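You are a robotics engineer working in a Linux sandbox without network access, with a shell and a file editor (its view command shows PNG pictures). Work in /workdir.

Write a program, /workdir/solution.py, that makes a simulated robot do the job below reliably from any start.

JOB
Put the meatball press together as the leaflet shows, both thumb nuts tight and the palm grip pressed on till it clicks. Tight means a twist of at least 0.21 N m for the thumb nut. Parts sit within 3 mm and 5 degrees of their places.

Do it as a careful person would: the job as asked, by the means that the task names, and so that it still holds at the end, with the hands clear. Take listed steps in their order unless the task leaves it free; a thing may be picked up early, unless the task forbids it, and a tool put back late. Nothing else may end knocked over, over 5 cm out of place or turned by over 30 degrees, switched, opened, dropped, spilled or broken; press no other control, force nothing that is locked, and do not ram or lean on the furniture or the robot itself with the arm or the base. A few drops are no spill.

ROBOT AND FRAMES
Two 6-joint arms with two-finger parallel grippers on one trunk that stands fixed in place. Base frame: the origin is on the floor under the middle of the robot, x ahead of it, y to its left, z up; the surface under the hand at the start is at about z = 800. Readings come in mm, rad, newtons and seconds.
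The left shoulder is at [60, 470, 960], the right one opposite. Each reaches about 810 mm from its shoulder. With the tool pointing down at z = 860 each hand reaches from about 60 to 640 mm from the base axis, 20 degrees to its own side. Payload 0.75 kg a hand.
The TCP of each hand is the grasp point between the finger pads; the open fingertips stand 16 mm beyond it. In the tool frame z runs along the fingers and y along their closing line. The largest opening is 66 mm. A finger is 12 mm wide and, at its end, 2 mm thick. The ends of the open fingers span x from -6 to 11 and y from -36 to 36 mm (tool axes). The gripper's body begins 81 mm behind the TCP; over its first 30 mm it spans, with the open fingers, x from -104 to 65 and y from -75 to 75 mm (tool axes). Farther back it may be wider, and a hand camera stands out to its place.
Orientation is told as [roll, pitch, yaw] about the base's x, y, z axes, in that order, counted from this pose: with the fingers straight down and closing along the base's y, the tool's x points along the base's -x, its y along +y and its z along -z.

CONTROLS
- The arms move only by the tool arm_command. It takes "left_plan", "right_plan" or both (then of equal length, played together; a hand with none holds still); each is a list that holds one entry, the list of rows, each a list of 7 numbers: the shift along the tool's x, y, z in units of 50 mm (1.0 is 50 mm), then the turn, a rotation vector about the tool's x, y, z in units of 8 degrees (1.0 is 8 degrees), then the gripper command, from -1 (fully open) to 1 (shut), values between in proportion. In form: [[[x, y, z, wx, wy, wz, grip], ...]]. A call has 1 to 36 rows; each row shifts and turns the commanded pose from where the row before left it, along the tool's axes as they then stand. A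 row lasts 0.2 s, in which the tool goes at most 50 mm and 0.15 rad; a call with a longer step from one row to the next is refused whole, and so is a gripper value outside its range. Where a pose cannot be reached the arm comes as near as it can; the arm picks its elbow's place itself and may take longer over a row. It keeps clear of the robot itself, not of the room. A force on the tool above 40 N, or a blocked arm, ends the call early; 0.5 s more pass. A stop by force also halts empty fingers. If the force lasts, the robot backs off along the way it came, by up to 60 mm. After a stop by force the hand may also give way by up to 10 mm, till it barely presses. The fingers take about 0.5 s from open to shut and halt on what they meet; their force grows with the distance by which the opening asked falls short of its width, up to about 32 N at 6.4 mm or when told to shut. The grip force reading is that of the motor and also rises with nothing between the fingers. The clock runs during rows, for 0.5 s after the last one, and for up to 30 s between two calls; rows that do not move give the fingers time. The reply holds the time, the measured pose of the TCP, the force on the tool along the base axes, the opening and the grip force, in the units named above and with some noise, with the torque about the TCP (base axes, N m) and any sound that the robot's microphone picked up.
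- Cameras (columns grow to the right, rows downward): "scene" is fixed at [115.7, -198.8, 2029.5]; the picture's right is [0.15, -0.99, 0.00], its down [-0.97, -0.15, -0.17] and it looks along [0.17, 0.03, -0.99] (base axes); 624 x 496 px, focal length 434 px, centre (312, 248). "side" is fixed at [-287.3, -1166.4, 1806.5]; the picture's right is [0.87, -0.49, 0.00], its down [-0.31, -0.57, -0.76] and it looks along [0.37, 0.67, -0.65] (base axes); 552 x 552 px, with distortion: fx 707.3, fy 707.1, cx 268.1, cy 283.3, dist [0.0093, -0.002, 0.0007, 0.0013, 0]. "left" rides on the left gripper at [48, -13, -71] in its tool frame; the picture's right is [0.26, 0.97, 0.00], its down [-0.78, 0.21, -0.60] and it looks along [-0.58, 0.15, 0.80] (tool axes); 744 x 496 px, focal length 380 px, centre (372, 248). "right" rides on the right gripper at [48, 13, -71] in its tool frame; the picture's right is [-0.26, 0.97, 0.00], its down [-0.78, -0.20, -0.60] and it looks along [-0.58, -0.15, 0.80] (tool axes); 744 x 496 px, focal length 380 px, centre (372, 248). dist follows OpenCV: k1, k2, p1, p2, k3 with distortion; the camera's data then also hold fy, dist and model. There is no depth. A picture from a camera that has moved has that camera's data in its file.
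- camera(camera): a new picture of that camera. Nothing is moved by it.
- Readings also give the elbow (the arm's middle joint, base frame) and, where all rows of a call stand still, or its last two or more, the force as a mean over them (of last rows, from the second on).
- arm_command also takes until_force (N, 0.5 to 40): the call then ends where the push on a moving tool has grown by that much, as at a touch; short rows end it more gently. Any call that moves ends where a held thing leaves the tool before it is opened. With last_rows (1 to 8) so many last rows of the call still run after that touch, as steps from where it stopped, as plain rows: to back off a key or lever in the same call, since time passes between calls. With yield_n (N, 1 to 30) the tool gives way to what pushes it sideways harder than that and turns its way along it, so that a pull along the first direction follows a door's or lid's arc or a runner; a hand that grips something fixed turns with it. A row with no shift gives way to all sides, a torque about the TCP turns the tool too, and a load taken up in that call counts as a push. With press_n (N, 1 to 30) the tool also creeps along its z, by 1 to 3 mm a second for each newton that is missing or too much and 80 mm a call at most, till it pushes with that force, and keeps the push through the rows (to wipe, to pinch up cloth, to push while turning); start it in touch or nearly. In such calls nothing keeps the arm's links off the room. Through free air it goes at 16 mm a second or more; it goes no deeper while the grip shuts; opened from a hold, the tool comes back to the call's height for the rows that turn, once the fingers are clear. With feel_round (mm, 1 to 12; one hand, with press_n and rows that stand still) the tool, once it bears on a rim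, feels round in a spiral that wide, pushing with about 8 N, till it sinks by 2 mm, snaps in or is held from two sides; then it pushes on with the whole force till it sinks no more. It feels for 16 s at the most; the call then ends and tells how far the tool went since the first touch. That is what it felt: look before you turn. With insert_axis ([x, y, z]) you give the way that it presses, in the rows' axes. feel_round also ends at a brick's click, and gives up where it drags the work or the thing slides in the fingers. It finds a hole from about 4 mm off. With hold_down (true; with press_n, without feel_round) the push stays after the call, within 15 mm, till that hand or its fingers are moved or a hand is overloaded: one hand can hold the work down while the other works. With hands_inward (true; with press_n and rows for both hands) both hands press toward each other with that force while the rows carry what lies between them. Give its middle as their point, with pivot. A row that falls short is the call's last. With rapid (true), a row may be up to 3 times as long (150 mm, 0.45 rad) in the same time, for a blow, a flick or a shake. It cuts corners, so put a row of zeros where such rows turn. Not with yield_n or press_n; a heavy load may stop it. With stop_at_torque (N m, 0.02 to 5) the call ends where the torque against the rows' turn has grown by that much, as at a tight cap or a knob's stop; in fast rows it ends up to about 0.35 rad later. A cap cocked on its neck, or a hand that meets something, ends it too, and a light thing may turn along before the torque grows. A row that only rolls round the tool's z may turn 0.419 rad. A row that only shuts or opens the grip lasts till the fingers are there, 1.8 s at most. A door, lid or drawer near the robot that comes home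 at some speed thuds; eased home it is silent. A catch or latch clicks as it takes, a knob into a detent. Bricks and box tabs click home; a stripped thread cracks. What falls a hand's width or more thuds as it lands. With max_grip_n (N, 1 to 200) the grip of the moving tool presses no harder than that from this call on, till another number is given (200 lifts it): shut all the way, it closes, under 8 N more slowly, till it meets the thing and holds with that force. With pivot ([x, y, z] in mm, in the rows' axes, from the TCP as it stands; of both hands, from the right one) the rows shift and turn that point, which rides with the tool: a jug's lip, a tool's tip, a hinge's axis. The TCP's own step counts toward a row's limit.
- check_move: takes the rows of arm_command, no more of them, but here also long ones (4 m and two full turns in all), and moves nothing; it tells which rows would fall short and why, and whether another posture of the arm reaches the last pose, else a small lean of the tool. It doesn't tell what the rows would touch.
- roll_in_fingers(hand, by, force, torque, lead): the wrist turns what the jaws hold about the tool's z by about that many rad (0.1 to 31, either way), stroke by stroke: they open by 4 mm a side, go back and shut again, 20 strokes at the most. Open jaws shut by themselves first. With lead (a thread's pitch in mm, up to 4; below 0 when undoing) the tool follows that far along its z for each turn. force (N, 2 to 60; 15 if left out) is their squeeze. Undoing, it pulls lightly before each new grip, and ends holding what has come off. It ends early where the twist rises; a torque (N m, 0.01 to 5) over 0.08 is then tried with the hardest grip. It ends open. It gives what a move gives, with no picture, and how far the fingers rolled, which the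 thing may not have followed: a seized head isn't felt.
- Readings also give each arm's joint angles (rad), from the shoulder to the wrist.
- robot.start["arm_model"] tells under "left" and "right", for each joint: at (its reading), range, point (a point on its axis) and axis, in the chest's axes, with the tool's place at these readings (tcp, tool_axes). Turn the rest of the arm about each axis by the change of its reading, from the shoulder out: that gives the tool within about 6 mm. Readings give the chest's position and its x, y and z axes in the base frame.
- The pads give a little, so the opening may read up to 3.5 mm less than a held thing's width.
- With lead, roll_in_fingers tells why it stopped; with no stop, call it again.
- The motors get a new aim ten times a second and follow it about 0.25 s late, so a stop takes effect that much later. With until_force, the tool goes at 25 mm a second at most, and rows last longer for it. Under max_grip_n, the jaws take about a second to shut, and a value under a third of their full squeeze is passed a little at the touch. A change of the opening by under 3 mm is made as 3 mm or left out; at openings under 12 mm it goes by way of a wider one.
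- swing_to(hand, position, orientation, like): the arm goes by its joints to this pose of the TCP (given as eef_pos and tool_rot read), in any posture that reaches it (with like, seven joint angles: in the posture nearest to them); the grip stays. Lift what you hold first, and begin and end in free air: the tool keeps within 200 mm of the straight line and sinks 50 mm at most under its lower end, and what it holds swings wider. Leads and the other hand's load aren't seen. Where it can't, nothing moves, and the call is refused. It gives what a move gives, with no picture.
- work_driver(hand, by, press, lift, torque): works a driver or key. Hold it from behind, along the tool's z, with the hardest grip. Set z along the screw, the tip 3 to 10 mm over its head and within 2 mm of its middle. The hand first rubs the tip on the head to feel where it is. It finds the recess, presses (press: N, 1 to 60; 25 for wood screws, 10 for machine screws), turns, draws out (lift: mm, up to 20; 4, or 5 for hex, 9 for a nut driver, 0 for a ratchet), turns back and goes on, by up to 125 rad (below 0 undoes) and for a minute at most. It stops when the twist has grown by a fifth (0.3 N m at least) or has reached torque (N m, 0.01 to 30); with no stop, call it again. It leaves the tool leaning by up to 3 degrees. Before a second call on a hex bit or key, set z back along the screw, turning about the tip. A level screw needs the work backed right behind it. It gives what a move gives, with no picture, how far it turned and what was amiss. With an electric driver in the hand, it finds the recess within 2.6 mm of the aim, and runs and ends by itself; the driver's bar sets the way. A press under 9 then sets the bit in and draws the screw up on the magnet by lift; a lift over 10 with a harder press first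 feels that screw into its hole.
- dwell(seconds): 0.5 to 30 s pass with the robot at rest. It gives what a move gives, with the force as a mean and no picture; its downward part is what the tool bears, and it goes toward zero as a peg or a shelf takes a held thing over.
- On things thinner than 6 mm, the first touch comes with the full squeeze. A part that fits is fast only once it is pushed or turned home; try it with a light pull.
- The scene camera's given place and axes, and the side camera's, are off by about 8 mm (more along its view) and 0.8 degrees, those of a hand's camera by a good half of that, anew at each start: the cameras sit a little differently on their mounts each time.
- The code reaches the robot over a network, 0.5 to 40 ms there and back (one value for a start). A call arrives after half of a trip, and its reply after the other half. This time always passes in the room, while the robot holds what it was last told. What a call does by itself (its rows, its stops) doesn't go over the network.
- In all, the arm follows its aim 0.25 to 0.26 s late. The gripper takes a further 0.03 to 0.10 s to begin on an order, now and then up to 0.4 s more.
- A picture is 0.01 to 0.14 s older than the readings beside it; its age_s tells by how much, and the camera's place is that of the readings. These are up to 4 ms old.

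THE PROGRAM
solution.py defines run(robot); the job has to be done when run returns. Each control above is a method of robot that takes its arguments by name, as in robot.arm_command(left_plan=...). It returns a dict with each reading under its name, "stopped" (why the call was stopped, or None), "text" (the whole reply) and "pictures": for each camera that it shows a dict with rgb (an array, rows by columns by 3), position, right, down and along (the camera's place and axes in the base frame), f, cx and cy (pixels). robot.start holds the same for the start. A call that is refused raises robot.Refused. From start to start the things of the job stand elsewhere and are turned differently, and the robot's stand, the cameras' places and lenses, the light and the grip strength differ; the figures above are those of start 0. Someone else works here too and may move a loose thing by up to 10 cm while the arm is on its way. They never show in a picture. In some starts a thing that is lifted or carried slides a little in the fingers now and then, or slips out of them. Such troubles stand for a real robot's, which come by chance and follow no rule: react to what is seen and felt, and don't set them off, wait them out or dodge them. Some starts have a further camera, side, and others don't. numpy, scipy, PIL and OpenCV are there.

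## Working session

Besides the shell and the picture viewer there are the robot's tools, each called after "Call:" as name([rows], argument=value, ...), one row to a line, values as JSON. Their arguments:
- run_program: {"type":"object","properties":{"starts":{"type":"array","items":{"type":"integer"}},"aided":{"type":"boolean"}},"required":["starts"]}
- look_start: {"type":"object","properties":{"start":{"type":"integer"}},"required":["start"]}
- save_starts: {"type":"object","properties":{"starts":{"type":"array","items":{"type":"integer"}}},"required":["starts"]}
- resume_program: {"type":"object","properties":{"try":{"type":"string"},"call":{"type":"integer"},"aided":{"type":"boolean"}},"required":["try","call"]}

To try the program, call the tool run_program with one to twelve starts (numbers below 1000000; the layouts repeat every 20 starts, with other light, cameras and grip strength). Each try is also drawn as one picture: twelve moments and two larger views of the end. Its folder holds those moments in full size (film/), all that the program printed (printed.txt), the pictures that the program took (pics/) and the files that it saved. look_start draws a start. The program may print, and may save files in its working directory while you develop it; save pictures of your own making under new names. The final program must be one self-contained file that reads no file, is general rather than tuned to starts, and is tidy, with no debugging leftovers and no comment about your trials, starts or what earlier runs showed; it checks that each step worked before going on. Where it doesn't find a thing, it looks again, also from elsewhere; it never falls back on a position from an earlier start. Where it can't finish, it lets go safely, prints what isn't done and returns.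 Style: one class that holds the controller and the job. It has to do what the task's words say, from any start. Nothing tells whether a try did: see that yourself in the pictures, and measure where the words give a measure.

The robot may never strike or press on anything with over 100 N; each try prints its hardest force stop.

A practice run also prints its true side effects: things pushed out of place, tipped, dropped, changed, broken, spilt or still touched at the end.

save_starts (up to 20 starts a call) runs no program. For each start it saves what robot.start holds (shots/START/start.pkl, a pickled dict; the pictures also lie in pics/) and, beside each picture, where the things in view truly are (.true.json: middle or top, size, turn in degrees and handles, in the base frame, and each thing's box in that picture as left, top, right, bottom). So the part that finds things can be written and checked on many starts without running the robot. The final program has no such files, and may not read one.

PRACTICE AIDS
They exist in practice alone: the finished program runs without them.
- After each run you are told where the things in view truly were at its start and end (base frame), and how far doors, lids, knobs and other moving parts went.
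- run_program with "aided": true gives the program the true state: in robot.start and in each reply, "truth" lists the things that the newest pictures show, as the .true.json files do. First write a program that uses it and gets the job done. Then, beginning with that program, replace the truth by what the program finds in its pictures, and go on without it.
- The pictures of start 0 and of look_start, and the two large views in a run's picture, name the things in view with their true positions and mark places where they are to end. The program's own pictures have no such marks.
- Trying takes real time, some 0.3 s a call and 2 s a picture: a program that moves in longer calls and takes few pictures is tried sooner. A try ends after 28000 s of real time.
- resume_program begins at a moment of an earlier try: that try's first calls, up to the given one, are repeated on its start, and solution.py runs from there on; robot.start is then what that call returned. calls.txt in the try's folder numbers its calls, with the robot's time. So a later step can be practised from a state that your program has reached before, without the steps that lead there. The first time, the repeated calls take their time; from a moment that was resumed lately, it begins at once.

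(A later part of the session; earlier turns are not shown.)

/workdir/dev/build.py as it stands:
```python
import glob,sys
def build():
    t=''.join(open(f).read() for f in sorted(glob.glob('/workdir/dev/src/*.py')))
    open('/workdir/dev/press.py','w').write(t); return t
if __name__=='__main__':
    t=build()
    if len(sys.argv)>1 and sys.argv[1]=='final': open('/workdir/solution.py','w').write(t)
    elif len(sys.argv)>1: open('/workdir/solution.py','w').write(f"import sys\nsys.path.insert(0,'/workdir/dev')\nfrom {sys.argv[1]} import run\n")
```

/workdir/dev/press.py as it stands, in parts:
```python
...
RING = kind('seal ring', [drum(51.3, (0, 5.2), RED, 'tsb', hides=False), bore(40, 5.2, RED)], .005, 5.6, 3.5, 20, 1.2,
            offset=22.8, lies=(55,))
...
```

Call:
run_program(starts=[44,45,46,47,48,49], aided=true)

```text
start 44: the program ran to its end; ended at 1295 s after 596 calls; force stops 1, the hardest at 44 N; side effects: none; picture: runs/047_start44/film.png
truly, at the start (base frame, mm): catch cup middle [422.0, 406.0, 827.0], turned 36.0 degrees; cradle plate middle [410.0, 267.0, 824.0], turned -90.0 degrees; brass die middle [398.0, -88.0, 822.0], turned -90.0 degrees; seal ring middle [398.0, -173.0, 819.0], turned -90.0 degrees; press barrel middle [335.0, -270.0, 838.0], turned -30.0 degrees; press plunger middle [301.0, -60.0, 863.0], turned 75.0 degrees; bridge bar middle [334.0, 267.0, 822.0], turned -90.0 degrees; short spacer middle [467.0, 103.0, 826.0], turned 156.0 degrees; long spacer middle [289.0, 326.0, 848.0], turned -77.0 degrees; short spacer middle [337.0, 410.0, 835.0], turned 124.0 degrees; long spacer middle [281.0, 405.0, 848.0], turned -115.0 degrees; thumb nut middle [298.0, -158.0, 816.0], turned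 -90.0 degrees; thumb nut middle [266.0, -203.0, 816.0], turned -173.0 degrees; palm grip middle [259.0, -272.0, 825.0], turned 20.0 degrees; press base middle [348.0, 62.0, 902.0], turned -90.0 degrees; draining board middle [348.0, 62.0, 812.0], turned -90.0 degrees
truly, at the end (base frame, mm): catch cup middle [348.0, 61.0, 847.0], turned -101.0 degrees; cradle plate middle [348.0, 61.0, 888.0], turned 90.0 degrees; brass die middle [346.0, 61.0, 907.0], turned 106.0 degrees; seal ring middle [398.0, -173.0, 819.0], turned -90.0 degrees; press barrel middle [335.0, -270.0, 838.0], turned -30.0 degrees; press plunger middle [301.0, -60.0, 863.0], turned 75.0 degrees; bridge bar middle [334.0, 267.0, 822.0], turned -90.0 degrees; short spacer middle [348.0, 123.0, 855.0], turned 129.0 degrees; long spacer middle [289.0, 326.0, 848.0], turned -77.0 degrees; short spacer middle [348.0, -1.0, 855.0], turned -99.0 degrees; long spacer middle [281.0, 405.0, 848.0], turned -115.0 degrees; thumb nut middle [298.0, -158.0, 816.0], turned -90.0 degrees; thumb nut middle [266.0, -203.0, 816.0], turned -173.0 degrees; palm grip middle [259.0, -272.0, 825.0], turned 20.0 degrees; black meatball middle [537.0, 449.0, 815.0], turned -148.0 degrees; black meatball middle [539.0, 479.0, 814.0], turned 145.0 degrees
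truly, parts that move: power key slides from 0 (shut) to 1 (open) mm: -0 at the start, -0 to -0 on the way, -0 at the end; tare key slides from 0 (shut) to 1 (open) mm: -0 at the start, -0 to -0 on the way, -0 at the end; light key slides from 0 (shut) to 1 (open) mm: -0 at the start, -0 to -0 on the way, -0 at the end
DROP #64 catch cup row 22/33 from (-74,43.3,105.8) w0.0
Trouble: injected
ARRIVED #66 (-160,60,20) true
FOUND catch cup 0.41 at(-132.3,74,8.5) e(0.7,-1,-0.5) t0/0
DROP #268 cradle plate row 11/17 from (31.6,33.4,234.3) w0.0
Trouble: injected
ARRIVED #270 (72,160,20) (84,16,20) true
FOUND cradle plate 0.38 at(87.7,111.5,8.2) e(11.7,39.5,-10.8) t177/24
Trouble: the cradle plate is not where it was
ARRIVED #286 (72,160,20) (80,12,20) true
FOUND cradle plate 0.39 at(77.4,51.9,21.2) e(1.4,-20.1,2.2) t18/24
Trouble: the cradle plate is not in the fingers
Trouble: the left arm was stopped: stopped in row 6 (left hand): the held thing left the tool; the commanded pose is now
ARRIVED #322 (108,36,20) (72,108,20) true
FOUND cradle plate 0.79 at(99.2,45.6,10) e(0.2,0.6,0) t4/4
Trouble: the cradle plate has to be laid down anew
Trouble: the left arm was stopped: stopped in row 2 (left hand): the force on the tool passed its limit at 44 N (the rea
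DROP #442 brass die row 30/35 from (8.2,1,147.2) w0.0
Trouble: injected
ARRIVED #444 (8,-104,20) true
Trouble: not found: brass die
ARRIVED #521 (8,-104,20) true
press.PressAssembler.Trouble: not found: brass die
RuntimeError: lost
end #596 real 2999

start 45: the program ran to its end; ended at 2818 s after 1179 calls; force stops 0; side effects: none; picture: runs/047_start45/film.png
truly, at the start (base frame, mm): catch cup middle [378.0, 306.0, 827.0], turned -176.0 degrees; cradle plate middle [410.0, 167.0, 824.0], turned -90.0 degrees; brass die middle [328.0, -308.0, 822.0], turned 16.0 degrees; seal ring middle [398.0, -273.0, 819.0], turned -90.0 degrees; press barrel middle [405.0, -399.0, 838.0], turned 83.0 degrees; press plunger middle [267.0, -188.0, 863.0], turned -94.0 degrees; bridge bar middle [334.0, 167.0, 822.0], turned -90.0 degrees; short spacer middle [292.0, 231.0, 835.0], turned 138.0 degrees; long spacer middle [434.0, 366.0, 839.0], turned -19.0 degrees; short spacer middle [266.0, 312.0, 835.0], turned -35.0 degrees; long spacer middle [320.0, 324.0, 848.0], turned -25.0 degrees; thumb nut middle [437.0, -115.0, 816.0], turned 35.0 degrees; thumb nut middle [257.0, -244.0, 816.0], turned -82.0 degrees; palm grip middle [263.0, -383.0, 825.0], turned 127.0 degrees; press base middle [348.0, -38.0, 902.0], turned -90.0 degrees; draining board middle [348.0, -38.0, 812.0], turned -90.0 degrees
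truly, at the end (base frame, mm): catch cup middle [348.0, -39.0, 847.0], turned 94.0 degrees; cradle plate middle [348.0, -38.0, 888.0], turned -90.0 degrees; brass die middle [348.0, -38.0, 902.0], turned 48.0 degrees; seal ring middle [348.0, -39.0, 906.0], turned -78.0 degrees; press barrel middle [348.0, -38.0, 938.0], turned -177.0 degrees; press plunger middle [348.0, -38.0, 970.0], turned -123.0 degrees; bridge bar middle [334.0, 167.0, 822.0], turned -90.0 degrees; short spacer middle [348.0, 24.0, 855.0], turned -40.0 degrees; long spacer middle [280.0, 115.0, 818.0], turned -145.0 degrees; short spacer middle [348.0, -100.0, 855.0], turned -130.0 degrees; long spacer middle [348.0, 23.0, 928.0], turned 26.0 degrees; thumb nut middle [437.0, -115.0, 816.0], turned 35.0 degrees; thumb nut middle [257.0, -244.0, 816.0], turned -82.0 degrees; palm grip middle [263.0, -383.0, 825.0], turned 127.0 degrees; meatball press leaflet middle [359.0, -669.0, 933.0], turned -91.0 degrees; zip bag of flour middle [543.0, -380.0, 828.0], turned -76.0 degrees
truly, parts that move: power key slides from 0 (shut) to 1 (open) mm: -0 at the start, -0 to -0 on the way, -0 at the end
Trouble: the right arm was stopped: stopped in row 7 (right hand): the held thing left the tool; the commanded pose is n
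ARRIVED #285 (-104,-480,20) (-12,-104,20) true
FOUND brass die 0.61 at(-20.3,-271,13.4) e(0.7,0,0.4) t0/0
DROP #369 seal ring row 23/31 from (24.8,-4.3,199.2) w0.0
Trouble: injected
ARRIVED #371 (-104,-480,20) (88,8,20) true
FOUND seal ring 0.79 at(92.5,-11.5,4.2) e(0.5,0.5,-0.8) t5/175
DROP #584 long spacer row 49/63 from (15.7,137.6,171.2) w0.0
Trouble: injected
ARRIVED #586 (-104,-480,20) (-80,172,20) true
FOUND long spacer 0.56 at(-67.7,153.8,10.4) e(0.3,0.8,1.4) t90/90
Trouble: there is no way to grip the long spacer
ARRIVED #664 (-104,-480,20) (-80,172,20) true
FOUND long spacer 0.49 at(-67.7,153.7,10) e(0.3,0.7,1) t90/90
Trouble: there is no way to grip the long spacer
ARRIVED #685 (-108,-480,20) (-80,172,20) true
FOUND long spacer 0.45 at(-67.2,152.7,10.1) e(0.8,-0.3,1.1) t90/90
Trouble: there is no way to grip the long spacer
ARRIVED #706 (-80,172,20) (-100,-480,20) true
FOUND long spacer 0.39 at(-67.2,152.5,10) e(0.8,-0.5,1) t90/90
Trouble: there is no way to grip the long spacer
ARRIVED #717 (-80,172,20) (-100,-480,20) true
FOUND long spacer 0.32 at(-67.3,152.3,9.6) e(0.7,-0.7,0.6) t90/90
Trouble: there is no way to grip the long spacer
ARRIVED #728 (-80,172,20) (-100,-480,20) true
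FOUND long spacer 0.33 at(-50.2,126.9,9.5) e(17.8,-26.1,0.5) t90/90
Trouble: the long spacer is not where it was
ARRIVED #742 (-80,172,20) (-108,-432,20) true
FOUND long spacer 0.22 at(0.2,-64.6,164.7) e(0.2,-125.6,45.7) t3/0
Trouble: the long spacer is not where it was
ARRIVED #783 (-108,-480,20) (-80,172,20) true
FOUND long spacer 0.27 at(-67.5,153.6,9.7) e(0.5,0.6,0.7) t90/90
Trouble: there is no way to grip the long spacer
ARRIVED #871 (-104,-480,20) (-80,172,20) true
FOUND long spacer 0.22 at(94.4,-114.8,40.1) e(94.4,-175.8,-78.9) t3/0
Trouble: the long spacer is not where it was
ARRIVED #917 (-104,-480,20) (-80,172,20) true
FOUND long spacer 0.22 at(-67.5,153.3,9.5) e(0.5,0.3,0.5) t90/90
Trouble: there is no way to grip the long spacer
ARRIVED #1005 (-80,172,20) (-104,-480,20) true
Trouble: not found: long spacer
ARRIVED #1093 (-80,172,20) (-104,-480,20) true
press.PressAssembler.Trouble: not found: long spacer
RuntimeError: lost
end #1179 real 5644

start 46: the program ran to its end; ended at 1085 s after 483 calls; force stops 0; side effects: press short0 on the floor; picture: runs/047_start46/film.png
truly, at the start (base frame, mm): catch cup middle [463.0, 319.0, 827.0], turned -122.0 degrees; cradle plate middle [460.0, 167.0, 824.0], turned -90.0 degrees; brass die middle [416.0, -182.0, 822.0], turned -159.0 degrees; seal ring middle [448.0, -273.0, 819.0], turned -90.0 degrees; press barrel middle [431.0, -369.0, 838.0], turned -78.0 degrees; press plunger middle [348.0, -188.0, 863.0], turned -90.0 degrees; bridge bar middle [384.0, 167.0, 822.0], turned -90.0 degrees; short spacer middle [313.0, -58.0, 835.0], turned -98.0 degrees; long spacer middle [318.0, 170.0, 848.0], turned 25.0 degrees; short spacer middle [328.0, 240.0, 835.0], turned -111.0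 degrees; long spacer middle [356.0, 301.0, 848.0], turned 130.0 degrees; thumb nut middle [339.0, -284.0, 816.0], turned -117.0 degrees; thumb nut middle [394.0, -256.0, 816.0], turned -173.0 degrees; palm grip middle [328.0, -407.0, 825.0], turned 9.0 degrees; press base middle [398.0, -38.0, 902.0], turned -90.0 degrees; draining board middle [398.0, -38.0, 812.0], turned -90.0 degrees
truly, at the end (base frame, mm): catch cup middle [398.0, -38.0, 847.0], turned -8.0 degrees; cradle plate middle [460.0, 167.0, 824.0], turned -90.0 degrees; brass die middle [416.0, -182.0, 822.0], turned -159.0 degrees; seal ring middle [448.0, -273.0, 819.0], turned -90.0 degrees; press barrel middle [431.0, -369.0, 838.0], turned -78.0 degrees; press plunger middle [348.0, -188.0, 863.0], turned -90.0 degrees; bridge bar middle [384.0, 167.0, 822.0], turned -90.0 degrees; short spacer middle [1445.0, -702.0, 9.0], turned -89.0 degrees; long spacer middle [318.0, 170.0, 848.0], turned 25.0 degrees; short spacer middle [398.0, 25.0, 855.0], turned 128.0 degrees; long spacer middle [356.0, 301.0, 848.0], turned 130.0 degrees; thumb nut middle [339.0, -284.0, 816.0], turned -117.0 degrees; thumb nut middle [394.0, -256.0, 816.0], turned -173.0 degrees; palm grip middle [328.0, -407.0, 825.0], turned 9.0 degrees; meatball press leaflet middle [411.0, -659.0, 933.0], turned -89.0 degrees
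truly, parts that move: power key slides from 0 (shut) to 1 (open) mm: -0 at the start, -0 to -0 on the way, -0 at the end; light key slides from 0 (shut) to 1 (open) mm: -0 at the start, -0 to -0 on the way, -0 at the end; tare key slides from 0 (shut) to 1 (open) mm: -0 at the start, -0 to -0 on the way, -0 at the end
DROP #105 short spacer row 52/58 from (-10.7,-70.2,217.2) w0.0
Trouble: injected
ARRIVED #107 (-160,-480,20) (-152,-396,20) true
FOUND short spacer 0.26 at(64.6,117.9,8.9) e(134.6,-160.1,-17.1) t90/0
Trouble: there is no way to grip the short spacer
ARRIVED #196 (-144,-464,20) true
FOUND short spacer 0.24 at(60,109.2,13.3) e(60,46.2,-32.7) t91/0
Trouble: there is no way to grip the short spacer
ARRIVED #231 (-132,-420,20) true
FOUND short spacer 0.37 at(219.6,37.7,-1.7) e(219.6,-25.3,-47.7) t91/0
Trouble: there is no way to grip the short spacer
ARRIVED #252 (-132,-420,20) true
FOUND short spacer 0.50 at(253.2,19.9,8.4) e(253.2,-43.1,-37.6) t88/0
Trouble: there is no way to grip the short spacer
ARRIVED #273 (-128,-428,20) true
FOUND short spacer 0.33 at(259.1,49.3,10.8) e(259.1,-13.7,-35.2) t90/0
Trouble: there is no way to grip the short spacer
ARRIVED #293 (-160,-468,20) true
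FOUND short spacer 0.45 at(224.9,69.6,-3.6) e(224.9,6.6,-49.6) t90/0
Trouble: there is no way to grip the short spacer
ARRIVED #314 (-128,-420,20) true
FOUND short spacer 0.35 at(255.1,45.5,8.3) e(255.1,-17.5,-37.7) t87/0
Trouble: there is no way to grip the short spacer
ARRIVED #335 (-128,-424,20) true
FOUND short spacer 0.31 at(253.9,62.3,12.1) e(253.9,-0.7,-33.9) t90/0
Trouble: there is no way to grip the short spacer
ARRIVED #356 (-132,-424,20) true
FOUND short spacer 0.44 at(223.7,51.9,-2.5) e(223.7,-11.1,-48.5) t90/0
Trouble: there is no way to grip the short spacer
ARRIVED #377 (-128,-428,20) true
FOUND short spacer 0.34 at(26.2,-94.9,21.2) e(26.2,-157.9,-24.8) t90/0
Trouble: the short spacer is not in the fingers
ARRIVED #426 (-128,-424,20) true
FOUND short spacer 0.26 at(31.1,-94.8,21.7) e(31.1,-157.8,-24.3) t91/0
Trouble: the short spacer is not in the fingers
ARRIVED #470 (-136,-420,20) true
FOUND short spacer 0.41 at(-156.8,-411.9,-5.3) e(-156.8,-474.9,-51.3) t94/0
Trouble: the short spacer is not where it was
Giving up: a step went wrong 12 times
Not done: fitting the short spacer, fitting the cradle plate, fitting the brass die, fitting the seal ring, fitting the 
end #483 real 2105

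start 47: the program ran to its end; ended at 1821 s after 843 calls; force stops 0; side effects: press die is still touched; picture: runs/047_start47/film.png
truly, at the start (base frame, mm): catch cup middle [398.0, 308.0, 827.0], turned -90.0 degrees; cradle plate middle [410.0, 167.0, 824.0], turned -90.0 degrees; brass die middle [425.0, -186.0, 822.0], turned 23.0 degrees; seal ring middle [398.0, -273.0, 819.0], turned -90.0 degrees; press barrel middle [379.0, -348.0, 838.0], turned -148.0 degrees; press plunger middle [278.0, -163.0, 863.0], turned 65.0 degrees; bridge bar middle [334.0, 167.0, 822.0], turned -90.0 degrees; short spacer middle [334.0, -182.0, 835.0], turned -72.0 degrees; long spacer middle [231.0, 104.0, 839.0], turned -102.0 degrees; short spacer middle [330.0, 333.0, 835.0], turned 45.0 degrees; long spacer middle [344.0, 275.0, 848.0], turned 59.0 degrees; thumb nut middle [232.0, 0.0, 810.0], turned -105.0 degrees; thumb nut middle [261.0, -311.0, 816.0], turned -123.0 degrees; palm grip middle [298.0, -386.0, 825.0], turned -90.0 degrees; press base middle [348.0, -38.0, 902.0], turned -90.0 degrees; draining board middle [348.0, -38.0, 812.0], turned -90.0 degrees
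truly, at the end (base frame, mm): catch cup middle [347.0, -39.0, 847.0], turned 40.0 degrees; cradle plate middle [348.0, -38.0, 888.0], turned -90.0 degrees; brass die middle [197.0, 51.0, 820.0], turned 10.0 degrees; seal ring middle [398.0, -273.0, 819.0], turned -90.0 degrees; press barrel middle [379.0, -348.0, 838.0], turned -148.0 degrees; press plunger middle [278.0, -163.0, 863.0], turned 65.0 degrees; bridge bar middle [334.0, 167.0, 822.0], turned -90.0 degrees; short spacer middle [348.0, 24.0, 855.0], turned 157.0 degrees; long spacer middle [231.0, 104.0, 839.0], turned -102.0 degrees; short spacer middle [348.0, -100.0, 855.0], turned 154.0 degrees; long spacer middle [344.0, 275.0, 848.0], turned 59.0 degrees; thumb nut middle [230.0, 0.0, 810.0], turned -103.0 degrees; thumb nut middle [261.0, -311.0, 816.0], turned -123.0 degrees; palm grip middle [298.0, -386.0, 825.0], turned -90.0 degrees; meatball press leaflet middle [351.0, -658.0, 933.0], turned -89.0 degrees; zip bag of flour middle [543.0, -380.0, 828.0], turned -76.0 degrees
truly, parts that move: power key slides from 0 (shut) to 1 (open) mm: -0 at the start, -0 to -0 on the way, -0 at the end
DROP #306 brass die row 34/45 from (7,-25.4,231.5) w0.0
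Trouble: injected
ARRIVED #308 (-160,80,20) (-16,-104,20) true
FOUND brass die 0.49 at(-151.9,78.7,12.4) e(0.1,0.7,0.4) t99/99
Trouble: the fingers find no hold on the brass die
Trouble: the fingers find no hold on the brass die
Trouble: the fingers find no hold on the brass die
Trouble: the brass die is not where it was
ARRIVED #487 (-160,84,20) (-16,-104,20) true
Trouble: not found: brass die
ARRIVED #575 (-160,84,20) (-16,-104,20) true
FOUND brass die 0.19 at(-144.7,82.2,10.6) e(6.3,-1.8,-1.4) t95/123
Trouble: the brass die is not where it was
ARRIVED #669 (-160,84,20) (-16,-104,20) true
Trouble: not found: brass die
ARRIVED #757 (-160,84,20) (-16,-104,20) true
press.PressAssembler.Trouble: not found: brass die
RuntimeError: lost
end #843 real 4320

start 48: the program ran to its end; ended at 1623 s after 956 calls; force stops 0; side effects: none; picture: runs/047_start48/film.png
truly, at the start (base frame, mm): catch cup middle [398.0, 358.0, 827.0], turned -90.0 degrees; cradle plate middle [410.0, 217.0, 824.0], turned -90.0 degrees; brass die middle [398.0, -138.0, 822.0], turned -90.0 degrees; seal ring middle [398.0, -223.0, 819.0], turned -90.0 degrees; press barrel middle [380.0, -330.0, 838.0], turned -73.0 degrees; press plunger middle [326.0, -131.0, 863.0], turned -149.0 degrees; bridge bar middle [334.0, 217.0, 822.0], turned -90.0 degrees; short spacer middle [267.0, -10.0, 835.0], turned -118.0 degrees; long spacer middle [258.0, 179.0, 848.0], turned -22.0 degrees; short spacer middle [292.0, 368.0, 835.0], turned 88.0 degrees; long spacer middle [267.0, 131.0, 848.0], turned 136.0 degrees; thumb nut middle [318.0, -285.0, 816.0], turned -173.0 degrees; thumb nut middle [465.0, -222.0, 810.0], turned 168.0 degrees; palm grip middle [264.0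, -267.0, 825.0], turned 174.0 degrees; press base middle [348.0, 12.0, 902.0], turned -90.0 degrees; draining board middle [348.0, 12.0, 812.0], turned -90.0 degrees
truly, at the end (base frame, mm): catch cup middle [348.0, 11.0, 847.0], turned 30.0 degrees; cradle plate middle [349.0, 13.0, 888.0], turned -90.0 degrees; brass die middle [349.0, 14.0, 902.0], turned 143.0 degrees; seal ring middle [350.0, 14.0, 906.0], turned -120.0 degrees; press barrel middle [349.0, 15.0, 938.0], turned 14.0 degrees; press plunger middle [349.0, 12.0, 971.0], turned 171.0 degrees; bridge bar middle [347.0, 11.0, 973.0], turned -90.0 degrees; short spacer middle [348.0, -50.0, 855.0], turned -133.0 degrees; long spacer middle [348.0, 74.0, 928.0], turned 165.0 degrees; short spacer middle [348.0, 74.0, 855.0], turned 107.0 degrees; long spacer middle [348.0, -49.0, 929.0], turned 98.0 degrees; thumb nut middle [348.0, 74.0, 993.0], turned -67.0 degrees; thumb nut middle [348.0, -50.0, 993.0], turned -146.0 degrees; palm grip middle [348.0, 10.0, 1027.0], turned -107.0 degrees; meatball press leaflet middle [367.0, -616.0, 933.0], turned -89.0 degrees; zip bag of flour middle [543.0, -330.0, 828.0], turned -76.0 degrees
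DROP #178 short spacer row 1/54 from (-75.9,-32.3,74.3) w0.0
Trouble: injected
ARRIVED #180 (-84,-16,20) true
FOUND short spacer 0.67 at(-79.1,-21.3,26.6) e(-0.1,-0.3,0.6) t0/0
DROP #613 long spacer row 2/13 from (-46.8,133.2,85) w0.0
Trouble: injected
ARRIVED #615 (-80,168,20) true
FOUND long spacer 0.69 at(-67.3,152.8,40) e(0.7,-0.2,1) t0/0
DROP #702 bridge bar row 14/19 from (-9.2,0.7,244.9) w0.0
Trouble: injected
ARRIVED #704 (-84,48,20) (-112,-28,20) true
FOUND bridge bar 0.76 at(-93.5,26.8,7.8) e(-0.5,-0.2,-0.2) t4/4
The press is put together.
end #956 real 3929

start 49: the program ran to its end; ended at 1030 s after 497 calls; force stops 0; side effects: press long1 on the floor; picture: runs/047_start49/film.png
truly, at the start (base frame, mm): catch cup middle [465.0, 411.0, 827.0], turned 117.0 degrees; cradle plate middle [510.0, 267.0, 824.0], turned -90.0 degrees; brass die middle [468.0, -87.0, 822.0], turned -5.0 degrees; seal ring middle [498.0, -173.0, 819.0], turned -90.0 degrees; press barrel middle [513.0, -273.0, 838.0], turned 35.0 degrees; press plunger middle [398.0, -88.0, 863.0], turned -90.0 degrees; bridge bar middle [434.0, 267.0, 822.0], turned -90.0 degrees; short spacer middle [329.0, 59.0, 826.0], turned 67.0 degrees; long spacer middle [394.0, 406.0, 848.0], turned -90.0 degrees; short spacer middle [372.0, 325.0, 835.0], turned 11.0 degrees; long spacer middle [365.0, 280.0, 848.0], turned -16.0 degrees; thumb nut middle [439.0, -200.0, 816.0], turned 126.0 degrees; thumb nut middle [332.0, -95.0, 810.0], turned 153.0 degrees; palm grip middle [426.0, -259.0, 825.0], turned 167.0 degrees; press base middle [448.0, 62.0, 902.0], turned -90.0 degrees; draining board middle [448.0, 62.0, 812.0], turned -90.0 degrees
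truly, at the end (base frame, mm): catch cup middle [448.0, 62.0, 847.0], turned -126.0 degrees; cradle plate middle [612.0, 140.0, 807.0], turned -112.0 degrees; brass die middle [468.0, -87.0, 822.0], turned -5.0 degrees; seal ring middle [498.0, -173.0, 819.0], turned -90.0 degrees; press barrel middle [513.0, -273.0, 838.0], turned 35.0 degrees; press plunger middle [398.0, -88.0, 863.0], turned -90.0 degrees; bridge bar middle [434.0, 267.0, 822.0], turned -90.0 degrees; short spacer middle [447.0, 0.0, 855.0], turned 35.0 degrees; long spacer middle [394.0, 406.0, 848.0], turned -90.0 degrees; short spacer middle [448.0, 124.0, 855.0], turned 129.0 degrees; long spacer middle [-47.0, 456.0, 9.0], turned 15.0 degrees; thumb nut middle [439.0, -200.0, 816.0], turned 126.0 degrees; thumb nut middle [332.0, -95.0, 810.0], turned 153.0 degrees; palm grip middle [426.0, -259.0, 825.0], turned 167.0 degrees; meatball press leaflet middle [448.0, -566.0, 933.0], turned -87.0 degrees
truly, parts that move: power key slides from 0 (shut) to 1 (open) mm: -0 at the start, -0 to -0 on the way, -0 at the end; tare key slides from 0 (shut) to 1 (open) mm: -0 at the start, -0 to -0 on the way, -0 at the end
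DROP #176 short spacer row 36/51 from (26.2,147.9,166.7) w0.0
Trouble: injected
ARRIVED #178 (-64,152,20) true
FOUND short spacer 0.68 at(-63.8,152.3,8.9) e(0.2,-0.7,-0.1) t90/90
DROP #255 cradle plate row 17/20 from (3.7,3.2,223.8) w0.0
Trouble: injected
ARRIVED #257 (176,108,20) (140,32,20) true
FOUND cradle plate 0.72 at(150.6,85.1,7.6) e(0.6,0.1,7.6) t3/176
Trouble: the cradle plate is not in the fingers
ARRIVED #277 (176,108,20) (140,32,20) true
FOUND cradle plate 0.66 at(150.5,85.1,7.4) e(0.5,0.1,7.4) t4/176
Trouble: the cradle plate is not in the fingers
ARRIVED #297 (176,108,20) (140,32,20) true
FOUND cradle plate 0.60 at(151.1,85.8,7.7) e(0.1,0.8,7.7) t3/176
Trouble: the cradle plate is not in the fingers
ARRIVED #319 (180,112,20) (144,40,20) true
FOUND cradle plate 0.54 at(154.8,88.2,7.3) e(0.8,-0.8,7.3) t3/176
Trouble: the cradle plate is not in the fingers
ARRIVED #340 (180,112,20) (144,40,20) true
FOUND cradle plate 0.48 at(154.2,88.6,7.1) e(0.2,-0.4,7.1) t3/176
Trouble: the cradle plate is not in the fingers
ARRIVED #364 (180,112,20) (144,40,20) true
FOUND cradle plate 0.42 at(154.5,88.1,7.1) e(0.5,-0.9,7.1) t3/176
Trouble: the cradle plate is not in the fingers
ARRIVED #386 (180,112,20) (144,40,20) true
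FOUND cradle plate 0.44 at(155.9,87.6,-1.2) e(0.9,-1.4,-1.2) t176/177
Trouble: the cradle plate is not in the fingers
ARRIVED #412 (180,112,20) (152,36,20) true
FOUND cradle plate 0.70 at(164.2,81.5,6.3) e(1.2,-0.5,6.3) t3/177
Trouble: the cradle plate is not in the fingers
ARRIVED #433 (180,108,20) (152,32,20) true
FOUND cradle plate 0.64 at(163.9,79.5,5.5) e(-0.1,-2.5,5.5) t0/177
Trouble: the cradle plate is not in the fingers
ARRIVED #456 (180,108,20) (152,32,20) true
FOUND cradle plate 0.58 at(163.4,78.1,5.7) e(-0.6,-1.9,7.7) t0/180
Trouble: the cradle plate is not in the fingers
ARRIVED #477 (180,108,20) (152,32,20) true
FOUND cradle plate 0.52 at(163.6,78.3,5.7) e(0.6,-0.7,7.7) t0/180
Trouble: the cradle plate is not in the fingers
Giving up: a step went wrong 12 times
Not done: fitting the cradle plate, fitting the brass die, fitting the seal ring, fitting the barrel, fitting the plunge
end #497 real 2377
```

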